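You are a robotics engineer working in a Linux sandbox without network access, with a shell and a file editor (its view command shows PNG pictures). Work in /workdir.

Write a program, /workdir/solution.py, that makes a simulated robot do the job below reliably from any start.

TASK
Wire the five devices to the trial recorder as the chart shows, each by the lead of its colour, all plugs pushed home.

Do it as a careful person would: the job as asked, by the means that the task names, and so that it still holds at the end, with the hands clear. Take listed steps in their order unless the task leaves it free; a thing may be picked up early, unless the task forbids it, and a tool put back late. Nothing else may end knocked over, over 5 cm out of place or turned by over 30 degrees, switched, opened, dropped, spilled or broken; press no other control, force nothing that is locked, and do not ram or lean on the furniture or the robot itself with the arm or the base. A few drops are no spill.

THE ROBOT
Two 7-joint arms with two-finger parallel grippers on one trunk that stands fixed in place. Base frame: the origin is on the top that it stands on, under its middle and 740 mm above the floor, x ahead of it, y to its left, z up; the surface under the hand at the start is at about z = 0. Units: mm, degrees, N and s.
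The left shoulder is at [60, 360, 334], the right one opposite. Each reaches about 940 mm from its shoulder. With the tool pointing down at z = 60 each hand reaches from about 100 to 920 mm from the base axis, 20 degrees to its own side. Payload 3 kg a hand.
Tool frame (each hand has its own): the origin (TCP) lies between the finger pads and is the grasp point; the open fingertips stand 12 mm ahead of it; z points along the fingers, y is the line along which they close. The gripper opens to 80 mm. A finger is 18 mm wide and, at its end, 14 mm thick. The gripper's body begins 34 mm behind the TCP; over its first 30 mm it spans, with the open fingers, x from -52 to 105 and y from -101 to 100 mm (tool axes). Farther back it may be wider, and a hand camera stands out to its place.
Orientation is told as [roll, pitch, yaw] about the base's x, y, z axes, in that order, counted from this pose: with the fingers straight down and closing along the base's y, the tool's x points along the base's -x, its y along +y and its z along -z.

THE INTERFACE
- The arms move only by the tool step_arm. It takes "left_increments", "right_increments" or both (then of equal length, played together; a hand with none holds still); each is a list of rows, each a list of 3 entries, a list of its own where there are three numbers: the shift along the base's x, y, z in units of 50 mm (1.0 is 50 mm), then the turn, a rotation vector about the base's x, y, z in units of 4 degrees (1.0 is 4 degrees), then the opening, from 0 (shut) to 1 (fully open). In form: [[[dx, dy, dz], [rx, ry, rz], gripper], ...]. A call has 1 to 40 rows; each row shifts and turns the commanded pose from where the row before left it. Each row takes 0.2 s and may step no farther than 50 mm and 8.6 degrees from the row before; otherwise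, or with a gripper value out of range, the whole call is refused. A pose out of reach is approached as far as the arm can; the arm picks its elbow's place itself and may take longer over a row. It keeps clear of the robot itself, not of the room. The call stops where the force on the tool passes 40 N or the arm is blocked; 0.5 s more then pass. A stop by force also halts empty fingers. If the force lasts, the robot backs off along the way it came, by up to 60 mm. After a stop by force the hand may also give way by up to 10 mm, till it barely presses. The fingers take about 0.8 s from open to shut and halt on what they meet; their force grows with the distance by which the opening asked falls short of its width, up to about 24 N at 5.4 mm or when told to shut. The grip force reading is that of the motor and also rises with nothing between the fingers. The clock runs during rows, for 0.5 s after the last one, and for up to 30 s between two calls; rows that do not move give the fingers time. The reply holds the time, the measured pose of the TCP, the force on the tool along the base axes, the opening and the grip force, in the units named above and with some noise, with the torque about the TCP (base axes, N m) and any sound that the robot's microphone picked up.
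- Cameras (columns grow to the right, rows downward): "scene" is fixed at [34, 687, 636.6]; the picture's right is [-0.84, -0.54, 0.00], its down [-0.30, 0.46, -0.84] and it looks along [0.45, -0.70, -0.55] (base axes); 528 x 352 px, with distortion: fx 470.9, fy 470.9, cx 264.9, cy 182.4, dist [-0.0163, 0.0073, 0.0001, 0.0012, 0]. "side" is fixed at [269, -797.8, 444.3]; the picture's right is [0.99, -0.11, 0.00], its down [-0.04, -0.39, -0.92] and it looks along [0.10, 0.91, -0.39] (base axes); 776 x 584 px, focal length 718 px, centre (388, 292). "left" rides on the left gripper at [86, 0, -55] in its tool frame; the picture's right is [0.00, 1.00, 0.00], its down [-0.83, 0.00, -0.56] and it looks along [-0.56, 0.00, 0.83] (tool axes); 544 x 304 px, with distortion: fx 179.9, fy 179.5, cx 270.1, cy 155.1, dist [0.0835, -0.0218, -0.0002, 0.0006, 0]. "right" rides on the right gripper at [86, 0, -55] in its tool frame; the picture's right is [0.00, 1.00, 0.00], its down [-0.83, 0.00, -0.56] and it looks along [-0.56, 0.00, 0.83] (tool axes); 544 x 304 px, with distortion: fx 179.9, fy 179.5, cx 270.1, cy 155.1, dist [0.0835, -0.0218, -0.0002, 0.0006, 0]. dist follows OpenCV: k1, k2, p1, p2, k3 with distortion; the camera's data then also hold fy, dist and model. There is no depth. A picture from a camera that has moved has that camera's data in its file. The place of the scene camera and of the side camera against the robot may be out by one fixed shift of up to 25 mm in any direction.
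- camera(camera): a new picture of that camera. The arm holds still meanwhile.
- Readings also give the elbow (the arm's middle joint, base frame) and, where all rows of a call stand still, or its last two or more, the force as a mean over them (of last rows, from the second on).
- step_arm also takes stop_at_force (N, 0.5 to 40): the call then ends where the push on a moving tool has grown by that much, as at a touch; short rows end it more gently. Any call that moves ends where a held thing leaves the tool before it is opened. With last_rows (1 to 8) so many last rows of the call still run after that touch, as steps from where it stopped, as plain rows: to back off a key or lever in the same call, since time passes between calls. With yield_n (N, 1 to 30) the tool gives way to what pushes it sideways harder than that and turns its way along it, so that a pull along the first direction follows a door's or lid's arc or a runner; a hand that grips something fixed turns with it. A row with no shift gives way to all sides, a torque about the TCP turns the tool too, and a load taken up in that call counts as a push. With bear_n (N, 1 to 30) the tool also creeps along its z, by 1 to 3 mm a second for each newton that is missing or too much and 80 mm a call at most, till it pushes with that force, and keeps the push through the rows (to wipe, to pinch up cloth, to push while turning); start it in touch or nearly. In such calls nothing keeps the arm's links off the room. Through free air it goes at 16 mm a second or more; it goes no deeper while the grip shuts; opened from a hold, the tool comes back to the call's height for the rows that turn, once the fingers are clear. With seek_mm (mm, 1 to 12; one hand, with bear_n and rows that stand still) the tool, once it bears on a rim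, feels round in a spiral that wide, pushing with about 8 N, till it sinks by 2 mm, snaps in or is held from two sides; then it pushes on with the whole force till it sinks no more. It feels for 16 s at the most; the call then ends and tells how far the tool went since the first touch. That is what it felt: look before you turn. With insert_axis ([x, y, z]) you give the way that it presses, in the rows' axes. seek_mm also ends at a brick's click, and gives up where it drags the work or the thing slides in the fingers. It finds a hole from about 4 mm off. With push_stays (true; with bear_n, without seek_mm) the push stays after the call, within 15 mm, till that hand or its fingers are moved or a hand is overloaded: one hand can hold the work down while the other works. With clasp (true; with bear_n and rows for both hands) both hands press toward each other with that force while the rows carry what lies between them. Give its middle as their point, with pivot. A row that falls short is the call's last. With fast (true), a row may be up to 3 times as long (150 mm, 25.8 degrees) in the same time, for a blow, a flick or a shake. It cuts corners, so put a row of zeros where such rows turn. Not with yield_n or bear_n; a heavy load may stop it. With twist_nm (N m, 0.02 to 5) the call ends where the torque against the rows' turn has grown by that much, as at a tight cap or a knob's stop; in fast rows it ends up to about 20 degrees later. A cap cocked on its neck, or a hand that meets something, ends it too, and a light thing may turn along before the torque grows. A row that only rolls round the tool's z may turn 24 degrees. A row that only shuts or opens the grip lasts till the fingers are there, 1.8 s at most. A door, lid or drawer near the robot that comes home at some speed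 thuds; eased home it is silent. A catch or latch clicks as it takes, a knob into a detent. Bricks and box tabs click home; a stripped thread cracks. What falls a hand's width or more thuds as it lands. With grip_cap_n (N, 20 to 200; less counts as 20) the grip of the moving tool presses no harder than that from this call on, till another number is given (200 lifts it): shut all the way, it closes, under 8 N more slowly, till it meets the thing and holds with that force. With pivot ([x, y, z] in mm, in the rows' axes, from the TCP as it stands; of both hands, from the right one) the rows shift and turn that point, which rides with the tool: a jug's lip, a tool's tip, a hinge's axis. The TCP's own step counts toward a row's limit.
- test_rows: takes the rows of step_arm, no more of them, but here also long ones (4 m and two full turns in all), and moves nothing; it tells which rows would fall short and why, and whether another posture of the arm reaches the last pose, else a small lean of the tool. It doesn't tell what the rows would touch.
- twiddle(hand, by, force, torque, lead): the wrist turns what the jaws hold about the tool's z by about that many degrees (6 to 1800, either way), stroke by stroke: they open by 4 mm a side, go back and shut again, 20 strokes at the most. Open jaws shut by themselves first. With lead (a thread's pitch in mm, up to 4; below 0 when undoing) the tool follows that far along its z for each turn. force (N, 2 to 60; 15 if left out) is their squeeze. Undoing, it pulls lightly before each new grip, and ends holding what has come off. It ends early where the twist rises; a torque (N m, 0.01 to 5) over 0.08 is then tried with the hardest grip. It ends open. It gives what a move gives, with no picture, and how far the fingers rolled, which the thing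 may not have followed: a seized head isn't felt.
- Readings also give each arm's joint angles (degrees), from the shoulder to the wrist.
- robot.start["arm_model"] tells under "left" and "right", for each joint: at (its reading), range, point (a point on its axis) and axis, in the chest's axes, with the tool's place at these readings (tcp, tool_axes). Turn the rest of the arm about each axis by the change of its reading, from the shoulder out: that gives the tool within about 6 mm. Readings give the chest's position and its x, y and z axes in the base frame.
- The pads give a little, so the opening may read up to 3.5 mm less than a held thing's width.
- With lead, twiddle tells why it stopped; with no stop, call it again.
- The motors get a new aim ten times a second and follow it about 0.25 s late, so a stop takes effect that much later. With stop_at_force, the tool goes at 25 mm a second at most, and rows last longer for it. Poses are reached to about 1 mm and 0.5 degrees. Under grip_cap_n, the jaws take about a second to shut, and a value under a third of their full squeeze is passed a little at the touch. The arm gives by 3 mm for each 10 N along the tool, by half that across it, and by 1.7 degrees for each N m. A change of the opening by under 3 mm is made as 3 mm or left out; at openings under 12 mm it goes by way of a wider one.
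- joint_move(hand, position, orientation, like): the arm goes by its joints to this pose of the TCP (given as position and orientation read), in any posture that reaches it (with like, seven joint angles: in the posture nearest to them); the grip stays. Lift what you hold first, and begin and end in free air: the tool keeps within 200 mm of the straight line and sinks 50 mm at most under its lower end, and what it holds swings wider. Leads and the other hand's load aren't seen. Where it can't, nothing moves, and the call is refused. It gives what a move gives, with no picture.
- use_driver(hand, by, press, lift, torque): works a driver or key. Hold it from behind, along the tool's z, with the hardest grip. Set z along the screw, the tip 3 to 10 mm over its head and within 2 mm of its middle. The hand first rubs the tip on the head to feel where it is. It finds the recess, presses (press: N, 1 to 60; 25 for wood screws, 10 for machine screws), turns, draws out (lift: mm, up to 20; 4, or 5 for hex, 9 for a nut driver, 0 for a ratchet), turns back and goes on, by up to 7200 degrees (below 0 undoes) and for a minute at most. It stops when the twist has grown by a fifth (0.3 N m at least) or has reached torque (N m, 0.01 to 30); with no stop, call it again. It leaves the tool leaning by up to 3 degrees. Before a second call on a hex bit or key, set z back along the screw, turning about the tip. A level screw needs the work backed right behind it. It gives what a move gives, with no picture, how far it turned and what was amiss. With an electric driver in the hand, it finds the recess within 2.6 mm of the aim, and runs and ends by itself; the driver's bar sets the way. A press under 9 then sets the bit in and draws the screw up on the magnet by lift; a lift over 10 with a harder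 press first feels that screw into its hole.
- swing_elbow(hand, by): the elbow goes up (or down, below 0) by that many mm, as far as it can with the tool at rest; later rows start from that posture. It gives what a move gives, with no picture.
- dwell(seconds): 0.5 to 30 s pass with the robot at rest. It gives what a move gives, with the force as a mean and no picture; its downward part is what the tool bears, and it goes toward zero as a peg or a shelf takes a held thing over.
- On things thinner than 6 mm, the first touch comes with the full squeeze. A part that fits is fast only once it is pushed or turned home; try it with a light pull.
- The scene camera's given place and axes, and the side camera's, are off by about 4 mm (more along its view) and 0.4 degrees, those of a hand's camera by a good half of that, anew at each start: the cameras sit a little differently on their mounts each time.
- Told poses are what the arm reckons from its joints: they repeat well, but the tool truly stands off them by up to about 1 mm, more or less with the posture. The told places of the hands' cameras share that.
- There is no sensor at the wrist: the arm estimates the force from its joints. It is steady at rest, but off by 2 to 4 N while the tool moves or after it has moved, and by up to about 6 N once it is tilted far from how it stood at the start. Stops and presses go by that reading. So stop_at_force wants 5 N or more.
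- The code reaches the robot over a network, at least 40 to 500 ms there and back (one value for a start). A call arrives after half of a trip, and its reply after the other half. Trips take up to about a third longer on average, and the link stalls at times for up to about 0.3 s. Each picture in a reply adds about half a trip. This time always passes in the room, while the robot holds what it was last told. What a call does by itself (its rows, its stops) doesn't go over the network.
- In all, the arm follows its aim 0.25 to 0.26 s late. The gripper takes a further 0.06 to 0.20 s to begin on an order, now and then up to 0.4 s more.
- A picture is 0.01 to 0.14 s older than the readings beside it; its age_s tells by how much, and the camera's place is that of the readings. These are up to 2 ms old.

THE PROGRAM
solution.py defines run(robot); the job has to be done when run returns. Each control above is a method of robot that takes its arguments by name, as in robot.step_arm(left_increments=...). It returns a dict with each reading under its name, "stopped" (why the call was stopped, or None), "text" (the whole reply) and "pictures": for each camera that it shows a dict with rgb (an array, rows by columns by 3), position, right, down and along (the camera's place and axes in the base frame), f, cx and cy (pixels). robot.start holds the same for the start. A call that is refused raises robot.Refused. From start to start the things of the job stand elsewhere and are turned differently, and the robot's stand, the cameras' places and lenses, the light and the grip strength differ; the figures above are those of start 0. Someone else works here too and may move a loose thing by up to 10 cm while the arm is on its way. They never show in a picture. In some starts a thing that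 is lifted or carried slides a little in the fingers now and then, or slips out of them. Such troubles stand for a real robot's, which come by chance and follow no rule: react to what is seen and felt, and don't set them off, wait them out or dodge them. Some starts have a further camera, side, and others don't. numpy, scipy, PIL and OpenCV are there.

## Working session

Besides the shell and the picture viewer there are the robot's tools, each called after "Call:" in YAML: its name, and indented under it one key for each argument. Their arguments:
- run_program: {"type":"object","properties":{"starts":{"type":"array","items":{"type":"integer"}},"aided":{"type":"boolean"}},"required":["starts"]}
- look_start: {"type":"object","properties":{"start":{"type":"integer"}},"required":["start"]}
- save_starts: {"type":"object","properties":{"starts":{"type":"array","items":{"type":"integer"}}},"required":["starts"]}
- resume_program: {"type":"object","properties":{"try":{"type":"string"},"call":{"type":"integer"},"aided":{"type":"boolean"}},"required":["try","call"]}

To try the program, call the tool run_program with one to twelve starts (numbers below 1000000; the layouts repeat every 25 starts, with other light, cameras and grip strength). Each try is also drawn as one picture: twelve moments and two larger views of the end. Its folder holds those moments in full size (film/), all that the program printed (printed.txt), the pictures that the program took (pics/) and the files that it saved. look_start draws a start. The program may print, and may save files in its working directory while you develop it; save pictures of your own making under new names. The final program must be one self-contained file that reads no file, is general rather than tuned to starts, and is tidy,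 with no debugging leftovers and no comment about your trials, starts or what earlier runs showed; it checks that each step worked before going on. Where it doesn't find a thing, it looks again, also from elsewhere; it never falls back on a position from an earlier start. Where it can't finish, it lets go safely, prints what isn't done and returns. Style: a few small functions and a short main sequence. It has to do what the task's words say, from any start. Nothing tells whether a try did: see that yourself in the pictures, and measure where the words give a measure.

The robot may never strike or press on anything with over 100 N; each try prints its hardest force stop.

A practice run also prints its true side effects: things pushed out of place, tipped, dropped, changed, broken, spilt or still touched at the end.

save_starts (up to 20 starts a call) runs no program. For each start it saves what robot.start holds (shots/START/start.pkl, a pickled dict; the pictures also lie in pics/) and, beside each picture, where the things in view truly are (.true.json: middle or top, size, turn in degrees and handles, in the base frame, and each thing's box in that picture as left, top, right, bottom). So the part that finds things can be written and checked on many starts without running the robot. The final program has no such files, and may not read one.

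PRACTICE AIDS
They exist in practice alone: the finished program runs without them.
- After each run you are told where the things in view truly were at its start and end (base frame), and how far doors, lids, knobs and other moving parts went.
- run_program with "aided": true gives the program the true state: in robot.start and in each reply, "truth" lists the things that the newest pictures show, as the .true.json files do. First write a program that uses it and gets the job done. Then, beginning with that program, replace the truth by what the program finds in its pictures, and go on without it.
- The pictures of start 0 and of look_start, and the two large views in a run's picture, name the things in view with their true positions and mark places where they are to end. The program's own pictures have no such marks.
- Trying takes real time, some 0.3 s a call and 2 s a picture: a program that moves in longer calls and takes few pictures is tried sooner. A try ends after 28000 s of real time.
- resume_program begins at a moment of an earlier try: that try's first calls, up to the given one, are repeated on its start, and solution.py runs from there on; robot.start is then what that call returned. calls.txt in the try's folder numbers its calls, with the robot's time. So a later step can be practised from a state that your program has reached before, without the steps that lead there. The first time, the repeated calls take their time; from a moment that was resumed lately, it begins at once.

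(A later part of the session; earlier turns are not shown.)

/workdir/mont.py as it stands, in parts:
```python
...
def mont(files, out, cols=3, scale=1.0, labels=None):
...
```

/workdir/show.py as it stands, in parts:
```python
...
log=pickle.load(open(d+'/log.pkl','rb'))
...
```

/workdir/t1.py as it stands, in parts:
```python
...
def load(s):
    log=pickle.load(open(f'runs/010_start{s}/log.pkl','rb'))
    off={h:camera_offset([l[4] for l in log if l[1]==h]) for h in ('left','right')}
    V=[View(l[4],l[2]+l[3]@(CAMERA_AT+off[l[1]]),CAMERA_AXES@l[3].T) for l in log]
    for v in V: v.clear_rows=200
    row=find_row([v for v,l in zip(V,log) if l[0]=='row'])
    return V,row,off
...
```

View /workdir/v/a.png

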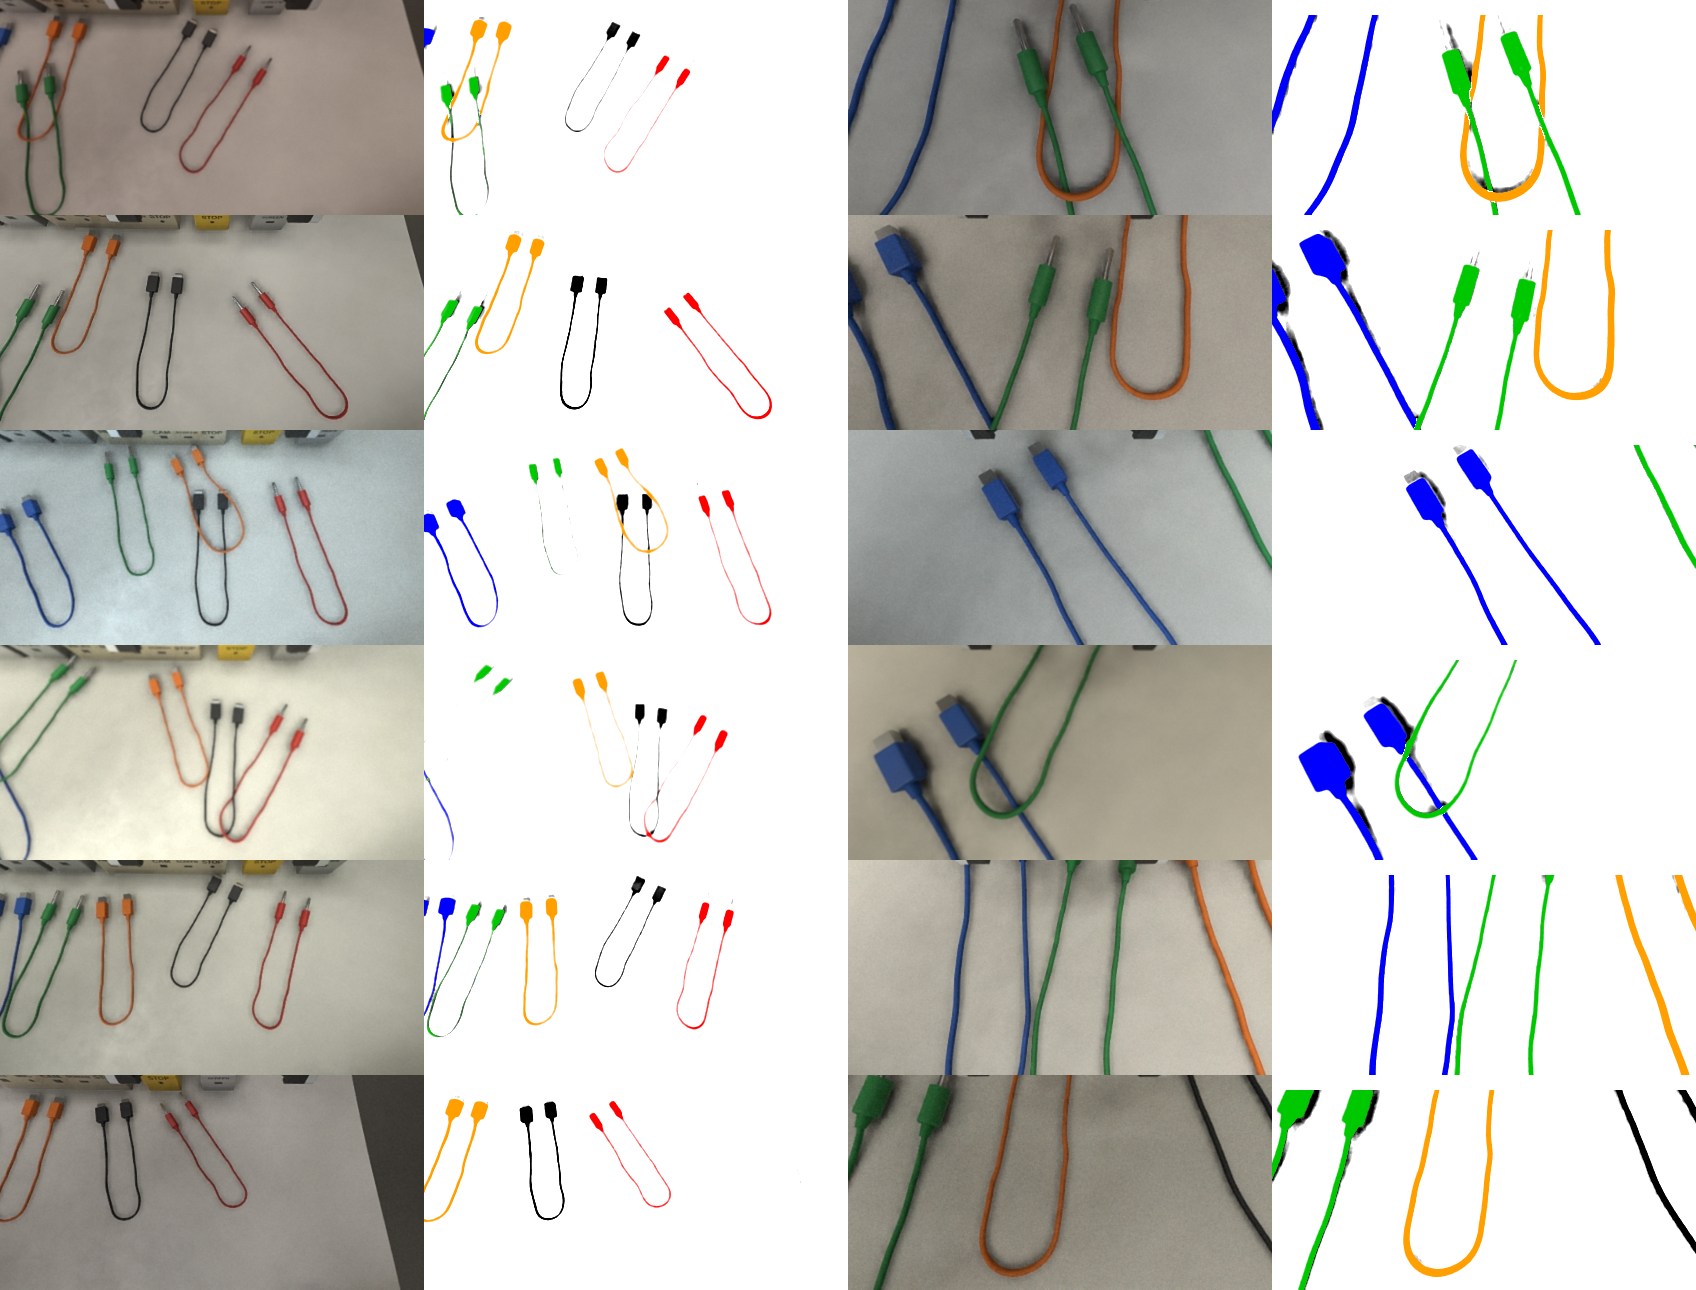

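```bash
cd /workdir; ls; cat p1.py
```

```text
base.py
cal1.py
cal2.py
cal3.py
cam.py
exp.py
kin.py
mont.py
p1.py
pics
runs
shots
show.py
solution.py
start0
t1.py
v
views.pkl
"""Wires the five devices to the trial recorder, each by the lead of its colour.

Both hand cameras are calibrated on the finger pads and then find the row of sockets.  After
that the program repeats: look over the table, choose the plug that is easiest to take, and
either plug it in or first lay it where it can be taken properly.  Units are mm and degrees.
"""
from collections import namedtuple
from itertools import product

import cv2
import numpy as np
from scipy.ndimage import map_coordinates
from scipy.optimize import least_squares, minimize
from scipy.spatial.transform import Rotation

# ---------------------------------------------------------------- the equipment

Kind = namedtuple("Kind", "width height tip round hole")
JACK = Kind(15.0, 15.0, 30.0, True, (7.5, 7.5))
SQUARE = Kind(17.0, 14.0, 13.0, False, (13.0, 10.5))
FLAT = Kind(21.0, 12.0, 9.0, False, (15.0, 6.0))
BODY, SLEEVE = 32.0, 10.0       # lengths of a plug's body and of the sleeve behind it
KIND = {"green": JACK, "blue": SQUARE, "orange": SQUARE, "red": JACK, "black": FLAT}
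HUE = {"green": (90, 175), "blue": (190, 260), "orange": (11, 40), "red": (-25, 11)}
CHART = {"MIC": "green", "CAM": "blue", "HEAT": "orange", "STOP": "red", "SCREEN": "black"}

# A socket: its place along the row from the recorder's middle, and how far the hand has to
# lean back and how far back it has to hold the plug to stay clear of what stands above.
Socket = namedtuple("Socket", "unit label along lean hold")
SOCKETS = [Socket("device", "MIC", 355, 10, 16), Socket("device", "CAM", 270, 22, 26),
           Socket("device", "HEAT", 185, 16, 26), Socket("recorder", "HEAT", 96, 4, 16),
           Socket("recorder", "MIC", 48, 4, 16), Socket("recorder", "CAM", 0, 4, 16),
           Socket("recorder", "SCREEN", -48, 4, 16), Socket("recorder", "STOP", -96, 4, 16),
           Socket("device", "STOP", -195, 16, 21), Socket("device", "SCREEN", -310, 10, 16)]
SOCKET_HEIGHT = 34.8
# Cases, lenses, posts, button and monitor, as boxes (low corner, high corner) along the row.
FITTINGS = np.array([[[0, -347, -9], [90, 392, 63]], [[0, 248, 110], [90, 292, 158]],
                     [[14, 160, 0], [90, 380, 202]], [[14, -220, 0], [90, -170, 95]],
                     [[28, -392, 0], [90, -228, 178]], [[115, -330, 0], [330, 330, 350]]], float)

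# ---------------------------------------------------------------- the hand

DOWN = np.diag([-1.0, 1.0, -1.0])
UP = np.array([0.0, 0.0, 1.0])
CAMERA_AT = np.array([86.0, 0.0, -55.0])
CAMERA_AXES = np.array([[0, 1, 0], [-0.8272, 0, -0.5619], [-0.5619, 0, 0.8272]])
PAD_OUTLINE = np.array([[6.6, 41, 10.6], [6.6, 50.8, 10.6], [6.6, 50.8, -3.8],
                        [-13.2, 50.8, -3.8], [-13.2, 41, -3.8]])

Plug = namedtuple("Plug", "colour at yaw fit")      # at: the middle of its body


def heading(yaw):
    return np.array([np.cos(np.radians(yaw)), np.sin(np.radians(yaw)), 0.0])


def wrap(angle):
    return (angle + 180) % 360 - 180


def attitude(yaw=0.0, lean=0.0):
    """Tool axes with the camera behind the fingers and the fingers leaning ahead."""
    return Rotation.from_euler("ZY", [yaw, -lean], degrees=True).as_matrix() @ DOWN


# ---------------------------------------------------------------- seeing

class View:
    """A hand camera's picture together with the place that it was taken from."""

    def __init__(self, picture, position, axes):
        self.picture, self.rgb, self.at, self.axes = picture, picture["rgb"], position, axes

    def project(self, points):
        c = self.picture
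        k1, k2, p1, p2, _ = c["dist"]
        q = (np.asarray(points, float) - self.at) @ self.axes.T
        depth = np.maximum(q[..., 2], np.hypot(q[..., 0], q[..., 1]) / 1.75)
        x, y = q[..., 0] / depth, q[..., 1] / depth
        r2 = x * x + y * y
        gain = 1 + k1 * r2 + k2 * r2 * r2
        u = x * gain + 2 * p1 * x * y + p2 * (r2 + 2 * x * x)
        v = y * gain + 2 * p2 * x * y + p1 * (r2 + 2 * y * y)
        return np.stack([c["f"] * u + c["cx"], c["fy"] * v + c["cy"]], -1)

    def sample(self, image, points):
        """The image's values at a sheet of points in space; zero outside the picture."""
        uv = self.project(points).astype(np.float32)
        return cv2.remap(image, uv[..., 0], uv[..., 1], cv2.INTER_LINEAR)

    def cover(self, solids, grow=0):
        """The pixels that these convex solids cover."""
        mask = np.zeros(self.rgb.shape[:2], np.uint8)
        for corners in solids:
            cv2.fillConvexPoly(mask, cv2.convexHull(self.project(corners).round().astype(np.int32)), 1)
        return cv2.dilate(mask, np.ones((2 * grow + 1,) * 2, np.uint8)) > 0


def sheet(xs, ys, zs):
    """A two-dimensional grid of points; one of the three coordinates is a single number."""
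    return np.stack(np.meshgrid(xs, ys, zs, indexing="ij"), -1).squeeze().astype(float)


def corners(low, high):
    return np.array(list(product(*zip(low, high))), float)


def camera_offset(pictures):
    """Where the camera truly sits on the hand, from the outline of the open pads."""
    greys = [cv2.GaussianBlur(p["rgb"].max(2).astype(np.float32), (0, 0), 0.8) for p in pictures]
    grey = np.max([g / np.median(g[170:260, 140:400]) for g in greys], 0)
    steps = np.linspace(0.2, 0.8, 7)[:, None]
    points = np.concatenate([a + steps * (b - a) for a, b in zip(PAD_OUTLINE, PAD_OUTLINE[1:])])
    tangents = np.repeat(np.diff(PAD_OUTLINE, axis=0), len(steps), 0)
    points, tangents = np.r_[points, points * [1, -1, 1]], np.r_[tangents, tangents * [-1, 1, -1]]

    def outline(offset):
        view = View(pictures[0], CAMERA_AT + offset, CAMERA_AXES)
        uv = view.project(points)
        d = view.project(points + 0.01 * tangents) - uv
        return uv, np.c_[d[:, 1], -d[:, 0]] / np.linalg.norm(d, axis=1, keepdims=True)

    def contrast(uv, normal, half):
        outer, inner = (map_coordinates(grey, (uv + s * normal).T[::-1], order=1) for s in (half, -half))
        return (np.minimum(outer, 0.9) - inner).T

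    tries = np.array(list(product(range(-6, 7), range(-6, 7), range(-14, 15, 2)))) @ CAMERA_AXES
    offset = max(tries, key=lambda t: contrast(*outline(t), 2.5).sum())
    for reach in (3, 2, 2):
        uv, normal = outline(offset)
        near = uv[:, None] + np.arange(-reach, reach, 0.1)[:, None] * normal[:, None]
        edge = near[np.arange(len(uv)), contrast(near, normal[:, None], 1.0).argmax(1)]
        offset = least_squares(lambda t: ((outline(t)[0] - edge) * normal).sum(1), offset,
                               loss="soft_l1", f_scale=0.3).x
    return offset


def match_hole(view, place, kind):
    """The middle of the socket's hole near this place, and how well its shape matches."""
    step, (width, height) = 0.25, kind.hole
    ys, zs = np.arange(-20, 20, step), np.arange(-16, 16, step)
    patch = view.sample(view.rgb, place + sheet(0, ys, zs)).mean(2).astype(np.float32)
    a, b = np.meshgrid(*(np.arange(-s / 2 - 3.5, s / 2 + 3.6, step) for s in kind.hole), indexing="ij")
    rim = np.hypot(a, b) - width / 2 if kind.round else np.maximum(abs(a) - width / 2, abs(b) - height / 2)
    match = cv2.matchTemplate(patch, np.tanh(rim).astype(np.float32), cv2.TM_CCOEFF_NORMED)
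    i, j = np.unravel_index(match.argmax(), match.shape)
    ray = place + [0, ys[i] - a[0, 0], zs[j] - b[0, 0]] - view.at
    return view.at + ray * (SOCKET_HEIGHT - view.at[2]) / ray[2], match.max()


def find_row(views):
    """The foot of the recorder's middle socket, or None unless the sockets show as expected."""
    along = np.array([[0, s.along, SOCKET_HEIGHT] for s in SOCKETS])
    origins = sheet(np.arange(440, 600, 1.5), np.arange(-250, 250, 1.5), 0)
    places = origins[:, :, None] + along
    total = count = 0
    for view in views:
        grey = np.log(view.rgb.mean(2) + 10).astype(np.float32)
        spots = (cv2.GaussianBlur(grey, (0, 0), 7) - cv2.GaussianBlur(grey, (0, 0), 2)).clip(-1, 0.4)
        ahead = abs(places[..., 1] - view.at[1]) < 130
        total = total + ahead * map_coordinates(spots, view.project(places).T[::-1], order=1).T
        count = count + ahead
    score = (total / np.maximum(count, 1)).sum(-1)
    origin = origins[np.unravel_index(score.argmax(), score.shape)]
    found = []
    for socket, offset in zip(SOCKETS, along):
        view = min(views, key=lambda v: abs(v.at[1] - origin[1] - offset[1]))
        place, match = match_hole(view, origin + offset, KIND[CHART[socket.label]])
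        if match > 0.8:
            found.append(place - offset)
    return np.median(found, 0) if len(found) >= 8 else None


def colour_masks(view, row):
    """For each lead, how much each pixel belongs to it (0 to 1); fingers and row are left out."""
    rgb = cv2.GaussianBlur(view.rgb.astype(np.float32), (0, 0), 0.6)
    free = ~view.cover([corners(*(box + row)) for box in FITTINGS[:1]])
    free[view.clear_rows:] = False
    table = rgb[:view.clear_rows, 130:410][free[:view.clear_rows, 130:410]]
    table = table[table.sum(1) >= np.median(table.sum(1))]
    hue, saturation, value = cv2.split(cv2.cvtColor(rgb / np.median(table, 0), cv2.COLOR_RGB2HSV))
    hue = np.where(hue > 300, hue - 360, hue)
    size = int(40 * view.picture["f"] / view.at[2]) | 1
    shade = value / cv2.blur(cv2.morphologyEx(value, cv2.MORPH_CLOSE, np.ones((size, size))), (size, size))
    vivid = np.clip((saturation - 0.25) / 0.25, 0, 1)
    masks = {colour: vivid * (hue > low) * (hue <= high) for colour, (low, high) in HUE.items()}
    masks["black"] = np.clip((0.58 - shade) / 0.22, 0, 1) * np.clip((0.5 - saturation) / 0.15, 0, 1)
    return {colour: (mask * free).astype(np.float32) for colour, mask in masks.items()}
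```

```bash
cd /workdir; cat base.py; cat exp.py; cat t1.py; cat mont.py; cat solution.py | head -120
```

```text
import numpy as np, cv2, pickle
from scipy.spatial.transform import Rotation as Rot
DOWN = np.diag([-1.0, 1.0, -1.0])
def attitude(yaw=0.0, lean=0.0, roll=0.0):
    return Rot.from_euler('ZYX', [yaw, -lean, roll], degrees=True).as_matrix() @ DOWN
class Arm:
    def __init__(s, robot, side, last):
        s.robot, s.side, s.last = robot, side, last
        s.grip = 1.0
    @property
    def p(s): return np.array(s.last['r'][s.side+'_position'], float)
    @property
    def R(s): return Rot.from_euler('xyz', s.last['r'][s.side+'_orientation'], degrees=True).as_matrix() @ DOWN
    def rows(s, p0, R0, p1, R1, step=40, turn=7):
        d = np.array(p1, float)-p0; w = Rot.from_matrix(R1@R0.T).as_rotvec(degrees=True)
        n = int(max(1, np.ceil(np.linalg.norm(d)/step), np.ceil(np.linalg.norm(w)/turn)))
        return [[list(map(float, d/n/50)), list(map(float, w/n/4)), s.grip]]*n
    def send(s, rows, **kw):
        for i in range(0, len(rows), 40):
            r = s.robot.step_arm(**{s.side+'_increments': rows[i:i+40]}, **kw)
            s.last['r'] = r
            if r['stopped']: break
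        return r
    def go(s, p, R=None, step=40, **kw):
        return s.send(s.rows(s.p, s.R, p, s.R if R is None else R, step), **kw)
    def hold(s, n=2, **kw): return s.send([[[0,0,0],[0,0,0],s.grip]]*n, **kw)
    def look(s, cam=None):
        r = s.robot.camera(camera=cam or s.side)
        return r['pictures'][cam or s.side]
class X:
    def __init__(s,robot):
        s.robot=robot; s.last={'r':robot.start}; s.L,s.R=Arm(robot,'left',s.last),Arm(robot,'right',s.last); s.log=[]
    def snap(s,a,tag,cam=None):
        a.hold(2); pic=a.look(cam); s.log.append((tag,a.side,a.p,a.R,pic)); pickle.dump(s.log,open('log.pkl','wb'))
    def say(self,a,tag):
        r=self.last['r']; s=a.side
        extra={k:v for k,v in r.items() if not k.startswith(('left_','right_','chest','left j','right j')) and k not in('text','t','pictures','stopped')}
        print(tag,a.p,r[s+'_orientation'],'F',r[s+'_ft_force'],'w',r[s+'_grip_width'],(r['stopped'] or '')[:200],extra or '')
    def pick(self,a,c,yaw,lean,s,op=0.4):
        u=np.array([np.cos(np.radians(yaw)),np.sin(np.radians(yaw)),0]); R=attitude(yaw,lean)
        z=12*np.cos(np.radians(lean))+9*np.sin(np.radians(lean))+1.5
        p=np.array([c[0],c[1],z])+u*(s-(z-c[2])*np.tan(np.radians(lean)))
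        a.grip=op; a.go(p+[0,0,50],R); a.go(p,R,step=15); a.go(p,R); self.say(a,'down')
        a.grip=0; a.hold(1); a.hold(2); self.say(a,'grip')
        return p
from p1 import *
import pickle,time,json
from mont import mont
STARTS=(0,8,13,15,16,19,20,23)
def load(s):
    log=pickle.load(open(f'runs/010_start{s}/log.pkl','rb'))
    off={h:camera_offset([l[4] for l in log if l[1]==h]) for h in ('left','right')}
    V=[View(l[4],l[2]+l[3]@(CAMERA_AT+off[l[1]]),CAMERA_AXES@l[3].T) for l in log]
    for v in V: v.clear_rows=200
    row=find_row([v for v,l in zip(V,log) if l[0]=='row'])
    return V,row,off
if __name__=='__main__':
    ims=[];D={}
    for s in STARTS:
        t=time.time(); V,row,off=load(s); D[s]=(V,row); print(s,np.round(row,1),[np.round(CAMERA_AXES@o,1) for o in off.values()],round(time.time()-t,1))
        for v in (V[1],V[5]):
            m=colour_masks(v,row); im=np.full(v.rgb.shape,255.)
            for c,col in dict(green=(0,200,0),blue=(255,0,0),orange=(0,160,255),red=(0,0,255),black=(0,0,0)).items():
                im=im*(1-m[c][...,None])+m[c][...,None]*np.array(col)
            ims+= [v.rgb[:215,60:484][::-1,::-1,::-1],im.astype(np.uint8)[:215,60:484][::-1,::-1]]
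    pickle.dump(D,open('views.pkl','wb'))
    mont(ims[:24],'v/a.png',4)
import cv2, numpy as np, sys, glob
def mont(files, out, cols=3, scale=1.0, labels=None):
    ims=[]
    for i,f in enumerate(files):
        im=cv2.imread(f) if isinstance(f,str) else f
        if im is None: continue
        if scale!=1: im=cv2.resize(im,None,fx=scale,fy=scale,interpolation=cv2.INTER_CUBIC)
        im=im.copy()
        if labels: cv2.putText(im,str(labels[i]),(3,16),0,0.6,(0,255,255),2)
        ims.append(im)
    h=max(i.shape[0] for i in ims); w=max(i.shape[1] for i in ims)
    rows=(len(ims)+cols-1)//cols
    M=np.zeros((rows*h,cols*w,3),np.uint8)
    for k,i in enumerate(ims):
        M[(k//cols)*h:(k//cols)*h+i.shape[0],(k%cols)*w:(k%cols)*w+i.shape[1]]=i
    cv2.imwrite(out,M)
def grid(im,o,s,sx,sy,st=20):
    im=im[:,:,::-1].copy(); g=im.copy()
    for k in range(0,im.shape[1],int(st*s)): cv2.line(g,(k,0),(k,im.shape[0]),(0,255,255),1); cv2.putText(im,str(int(round(o[0]+sx*k/s))),(k+1,10),0,0.35,(0,0,255),1)
    for k in range(0,im.shape[0],int(st*s)): cv2.line(g,(0,k),(im.shape[1],k),(0,255,255),1); cv2.putText(im,str(int(round(o[1]+sy*k/s))),(1,k+10),0,0.35,(0,0,255),1)
    return cv2.addWeighted(im,0.65,g,0.35,0)
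import numpy as np, cv2, pickle
from scipy.spatial.transform import Rotation as Rot
DOWN = np.diag([-1.0, 1.0, -1.0])
def attitude(yaw=0.0, lean=0.0, roll=0.0):
    return Rot.from_euler('ZYX', [yaw, -lean, roll], degrees=True).as_matrix() @ DOWN
class Arm:
    def __init__(s, robot, side, last):
        s.robot, s.side, s.last = robot, side, last
        s.grip = 1.0
    @property
    def p(s): return np.array(s.last['r'][s.side+'_position'], float)
    @property
    def R(s): return Rot.from_euler('xyz', s.last['r'][s.side+'_orientation'], degrees=True).as_matrix() @ DOWN
    def rows(s, p0, R0, p1, R1, step=40, turn=7):
        d = np.array(p1, float)-p0; w = Rot.from_matrix(R1@R0.T).as_rotvec(degrees=True)
        n = int(max(1, np.ceil(np.linalg.norm(d)/step), np.ceil(np.linalg.norm(w)/turn)))
        return [[list(map(float, d/n/50)), list(map(float, w/n/4)), s.grip]]*n
    def send(s, rows, **kw):
        for i in range(0, len(rows), 40):
            r = s.robot.step_arm(**{s.side+'_increments': rows[i:i+40]}, **kw)
            s.last['r'] = r
            if r['stopped']: break
        return r
    def go(s, p, R=None, step=40, **kw):
        return s.send(s.rows(s.p, s.R, p, s.R if R is None else R, step), **kw)
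    def hold(s, n=2, **kw): return s.send([[[0,0,0],[0,0,0],s.grip]]*n, **kw)
    def look(s, cam=None):
        r = s.robot.camera(camera=cam or s.side)
        return r['pictures'][cam or s.side]
class X:
    def __init__(s,robot):
        s.robot=robot; s.last={'r':robot.start}; s.L,s.R=Arm(robot,'left',s.last),Arm(robot,'right',s.last); s.log=[]
    def snap(s,a,tag,cam=None):
        a.hold(2); pic=a.look(cam); s.log.append((tag,a.side,a.p,a.R,pic)); pickle.dump(s.log,open('log.pkl','wb'))
    def say(self,a,tag):
        r=self.last['r']; s=a.side
        extra={k:v for k,v in r.items() if not k.startswith(('left_','right_','chest','left j','right j')) and k not in('text','t','pictures','stopped')}
        print(tag,a.p,r[s+'_orientation'],'F',r[s+'_ft_force'],'w',r[s+'_grip_width'],(r['stopped'] or '')[:200],extra or '')
    def pick(self,a,c,yaw,lean,s,op=0.4):
        u=np.array([np.cos(np.radians(yaw)),np.sin(np.radians(yaw)),0]); R=attitude(yaw,lean)
        z=12*np.cos(np.radians(lean))+9*np.sin(np.radians(lean))+1.5
        p=np.array([c[0],c[1],z])+u*(s-(z-c[2])*np.tan(np.radians(lean)))
        a.grip=op; a.go(p+[0,0,50],R); a.go(p,R,step=15); a.go(p,R); self.say(a,'down')
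        a.grip=0; a.hold(1); a.hold(2); self.say(a,'grip')
        return p
def run(robot):
    x=X(robot); L,R=x.L,x.R
    R.grip=0.3
    for lean in (0,12,22,28):
        R.go([470,-80,60],attitude(0,lean)); R.go([470,-80,28]); R.go([470,-80,0],step=2,stop_at_force=5); print('table',lean,R.p,x.last['r']['right_wrist_torque'])
        R.go([470,-80,60])
    R.go([450,-200,120],attitude(0,0))
    # skewed grasps
    p=x.pick(R,[421,-183,6],-7,12,-2,0.55); x.snap(R,'skew25'); R.go(p+[0,0,30]); x.snap(R,'skew25'); x.say(R,'up'); R.go(p); R.grip=0.4; R.hold(1); R.go(p+[0,0,60])
    p=x.pick(R,[455,-325,7.5],0,12,-10,0.5); x.snap(R,'skew33'); R.go(p+[0,0,30]); x.snap(R,'skew33'); x.say(R,'up'); R.go(p); R.grip=0.4; R.hold(1); R.go(p+[0,0,60])
    R.go([450,-300,200],attitude(0,0))
    def trial(a,c,yaw,front,tip,sock,lean,g):
        p=x.pick(a,c,yaw,lean,front-g); print(x.last['r']['left_joint angles'])
        a.go(p+[-10,0,28])
        dz=p[2]-c[2]; dx=g+dz*np.tan(np.radians(lean))
        home=np.array([509.5-dx,sock,34.6+dz]); Rm=attitude(0,lean)
        q=home-[tip+8,0,0]
        a.go(q,Rm); a.hold(1); a.go(q,Rm); x.snap(a,'pre'); print(x.last['r']['left_joint angles'])
        r=a.hold(2,bear_n=14,seek_mm=5,insert_axis=[1,0,0]); print('seek',np.round(a.p-home,1))
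        for k in range(6):
            r=a.send([[[3/50,0,0],[0,0,0],0]]+[[[0,0,0],[0,0,0],0]]*2); x.say(a,'push %.1f'%(a.p[0]-home[0]))
            if r['stopped'] or 'heard' in r or r[a.side+'_ft_force'][0]<-28: break
        a.grip=0.35; a.hold(1); a.hold(2)
        q=np.array([509.5-32-22,sock,41]); a.go(q,Rm); a.grip=0.12; a.hold(1); x.snap(a,'behind'); x.snap(a,'behind','side')
        for k in range(8):
            r=a.send([[[3/50,0,0],[0,0,0],a.grip]]+[[[0,0,0],[0,0,0],a.grip]]*2); x.say(a,'behind')
            if r['stopped'] or 'heard' in r or r[a.side+'_ft_force'][0]<-28: break
        x.snap(a,'pushed')
        a.grip=0.35; a.go(a.p-[8,0,0]); a.go(a.p+[-10,0,40]); x.snap(a,'after')
    trial(L,[419,287,7],-14,14.5,13,220,22,26)
    trial(L,[459,12,7],-17,14.5,13,135,10,20)
```

View /workdir/start0/pics/000_scene.png

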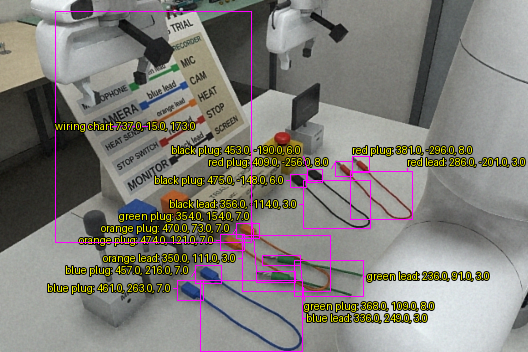

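```bash
cd /workdir; cat > t0.py <<'E'
from p1 import *
import pickle
from mont import mont
D=pickle.load(open('views.pkl','rb'))
ims=[]
for s in (0,15):
    V,row=D[s]
    for i in (0,1,3,5):
        ims.append(V[i].rgb[::-1,::-1,::-1])
mont(ims,'v/a.png',2,1.4)
E
python t0.py; python - <<'E'
import json
t=json.load(open('/workdir/shots/0/pics/000_scene.true.json'));print(json.dumps(t)[:1500])
E
```

```text
{"time_s": 0.0, "things": [{"name": "green lead", "centre": [236.0, 91.0, 3.0], "corners": [[322.0, 142.0, 7.0], [154.0, 82.0, 2.0], [164.0, 49.0, 2.0], [336.0, 98.0, 9.0]], "top_z": 9.0, "box": [294, 260, 363, 296]}, {"name": "green plug", "centre": [354.0, 154.0, 7.0], "size": [15.0, 15.0, 72.0], "yaw": -71.0, "tilt": 90, "foot_top_z": [-1.0, 16.0], "box": [256, 271, 295, 282]}, {"name": "green plug", "centre": [368.0, 109.0, 8.0], "size": [15.0, 15.0, 72.0], "yaw": -72.0, "tilt": 88, "foot_top_z": [-1.0, 17.0], "box": [262, 255, 300, 265]}, {"name": "blue lead", "centre": [336.0, 249.0, 3.0], "corners": [[255.0, 272.0, 2.0], [251.0, 243.0, 2.0], [432.0, 217.0, 7.0], [436.0, 265.0, 7.0]], "top_z": 7.0, "box": [200, 280, 302, 351]}, {"name": "blue plug", "centre": [461.0, 263.0, 7.0], "size": [17.0, 14.0, 55.0], "yaw": -94.0, "tilt": 90, "foot_top_z": [0.0, 14.0], "box": [177, 280, 203, 300]}, {"name": "blue plug", "centre": [457.0, 216.0, 7.0], "size": [17.0, 14.0, 55.0], "yaw": -94.0, "tilt": 90, "foot_top_z": [0.0, 14.0], "box": [195, 265, 221, 283]}, {"name": "orange lead", "centre": [350.0, 111.0, 3.0], "corners": [[272.0, 138.0, 6.0], [271.0, 101.0, 4.0], [445.0, 76.0, 7.0], [448.0, 124.0, 7.0]], "top_z": 7.0, "box": [242, 235, 330, 291]}, {"name": "orange plug", "centre": [474.0, 121.0, 7.0], "size": [17.0, 14.0, 55.0], "yaw": -96.0, "tilt": 90, "foot_top_z":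 [0.0, 14.0], "box": [220, 234, 244, 250]}, {"name": "orange plug", "centre": [470.0, 73.0, 7.0], "size": [17.0
```

View /workdir/v/a.png

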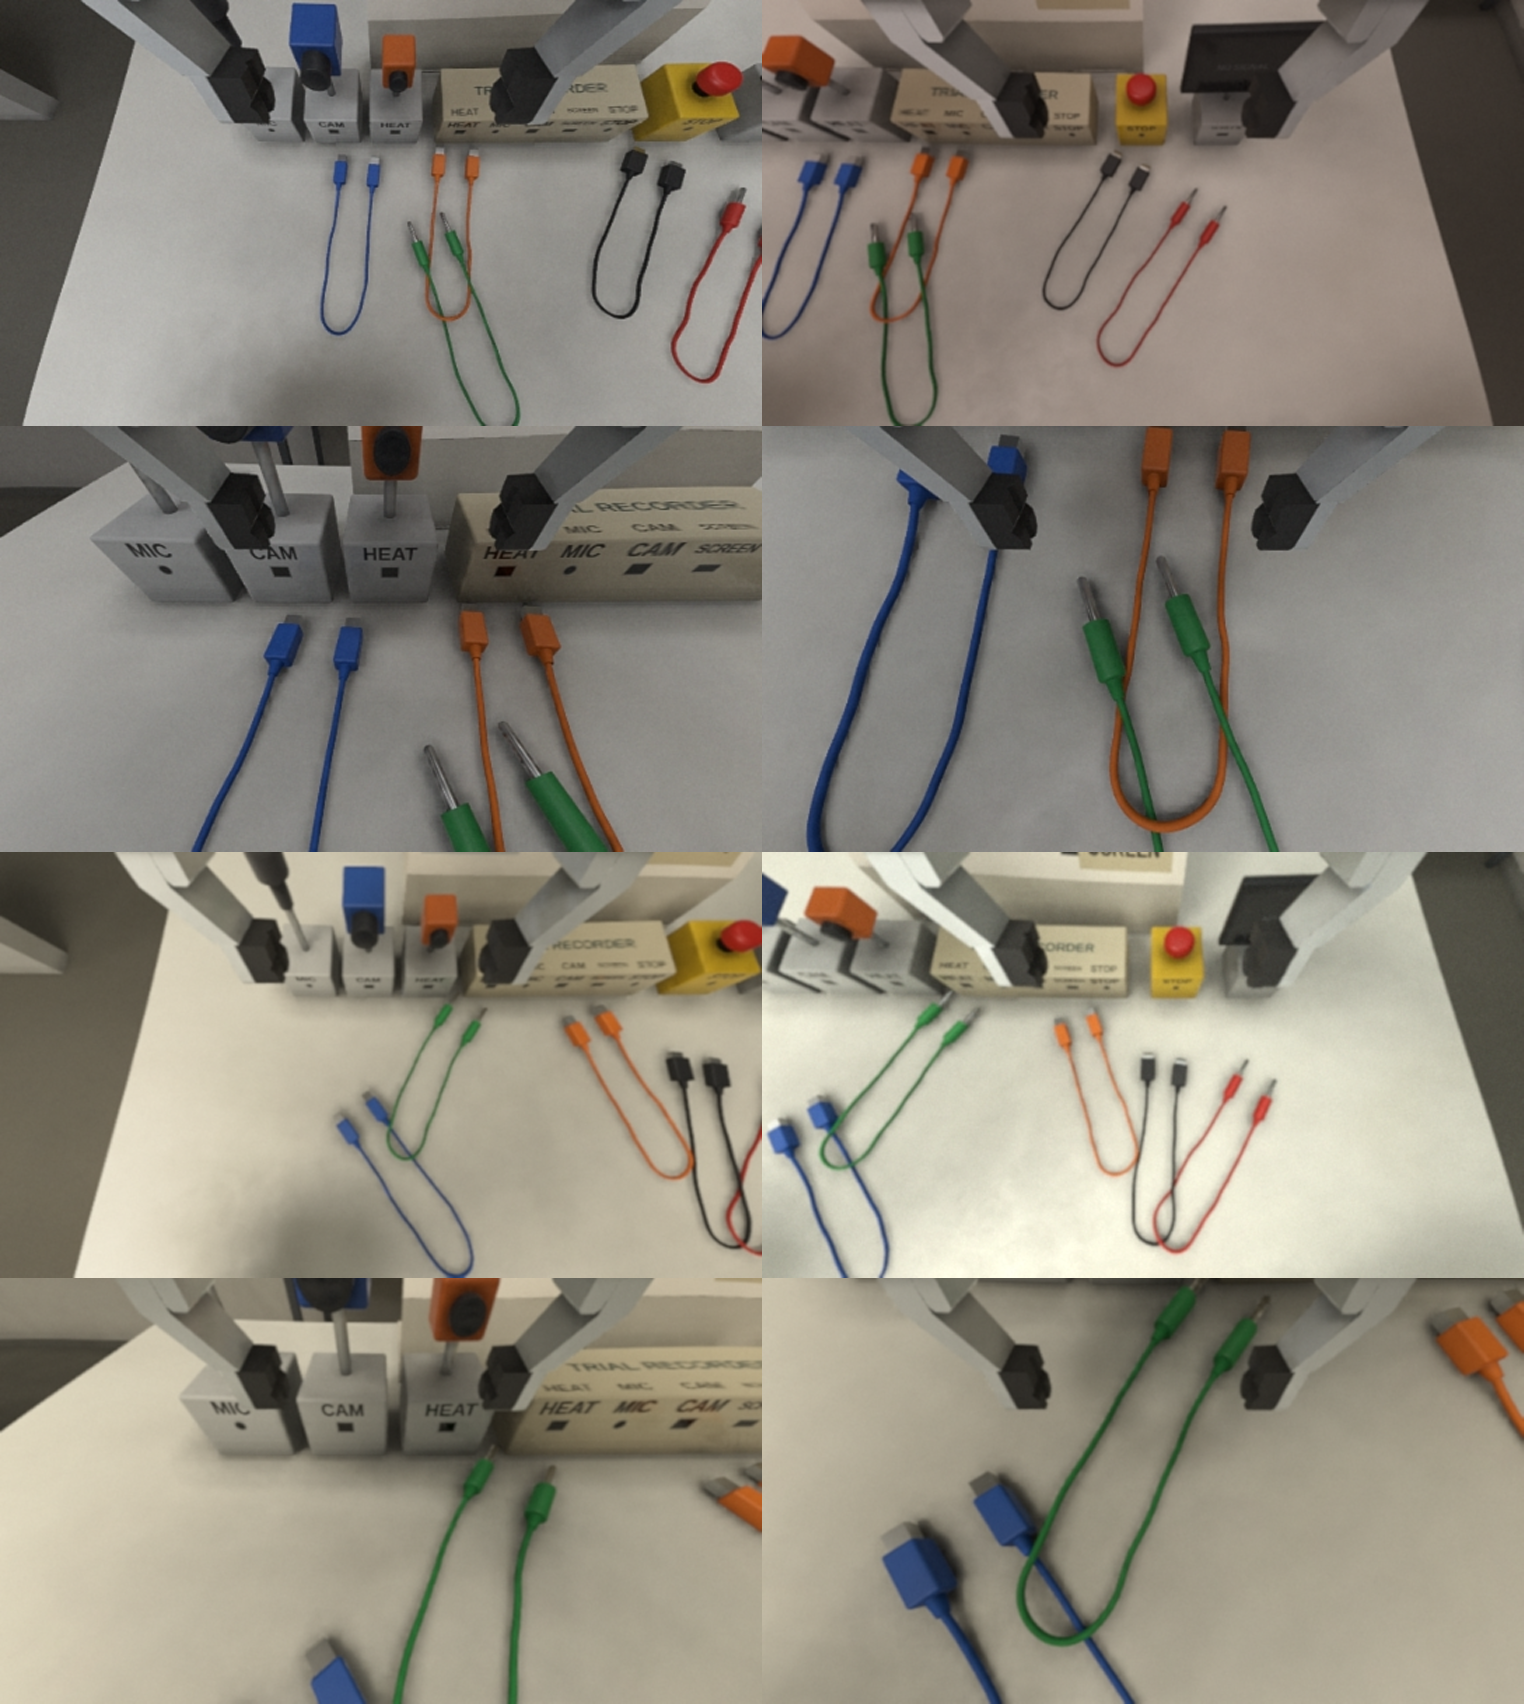

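```bash
cd /workdir; ls runs; cat show.py; python - <<'E'
import pickle,glob
from mont import mont
ims=[];lab=[]
for f in sorted(glob.glob('runs/00[6-9]*/log.pkl')+glob.glob('runs/011*/log.pkl')):
    for l in pickle.load(open(f,'rb')):
        if l[0] in('pre','after','pushed','skew33') or 'pre' in l[0]:
            if l[4]['rgb'].shape[0]==304: ims.append(l[4]['rgb'][110:304,170:370][::-1,::-1,::-1]); lab.append(f[5:8]+l[0])
print(lab)
mont(ims[:12],'v/a.png',4,2,lab)
E
```

```text
002_start1
004_start4
005_start4
006_start1
007_start4
008_start4
009_start4
010_start0
010_start13
010_start15
010_start16
010_start19
010_start20
010_start23
010_start8
011_start4
import sys,pickle,glob
from mont import *
d=sorted(glob.glob('runs/*'))[-1] if len(sys.argv)<2 or sys.argv[1]=='-' else glob.glob('runs/'+sys.argv[1]+'*')[0]
log=pickle.load(open(d+'/log.pkl','rb'))
ims=[];lab=[]
sel=eval(sys.argv[2]) if len(sys.argv)>2 else range(len(log))
for k in sel:
    l=log[k]; im=l[4]['rgb'][:,:,::-1]
    if im.shape[0]==304: im=cv2.resize(im[::-1,::-1][20:200,172:372],None,fx=2,fy=2,interpolation=cv2.INTER_CUBIC)
    else:
        from cam import proj
        u,v=proj(l[4],l[2]+[10,0,-10]).astype(int); u=np.clip(u,100,im.shape[1]-100); v=np.clip(v,90,im.shape[0]-90)
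        im=cv2.resize(im[v-90:v+90,u-100:u+100],None,fx=2,fy=2,interpolation=cv2.INTER_CUBIC)
    ims.append(im); lab.append(f'{k} {l[0]}')
mont(ims,'v/a.png',4,1,lab)
['007pre', '007after', '008pre', '008after', '008pre', '008after', '008pre', '008after', '009pre', '009after', '009pre', '009after', '009pre', '009after', '009pre', '009after', '011skew33', '011skew33', '011pre', '011pushed', '011after', '011pre', '011pushed', '011after']
```

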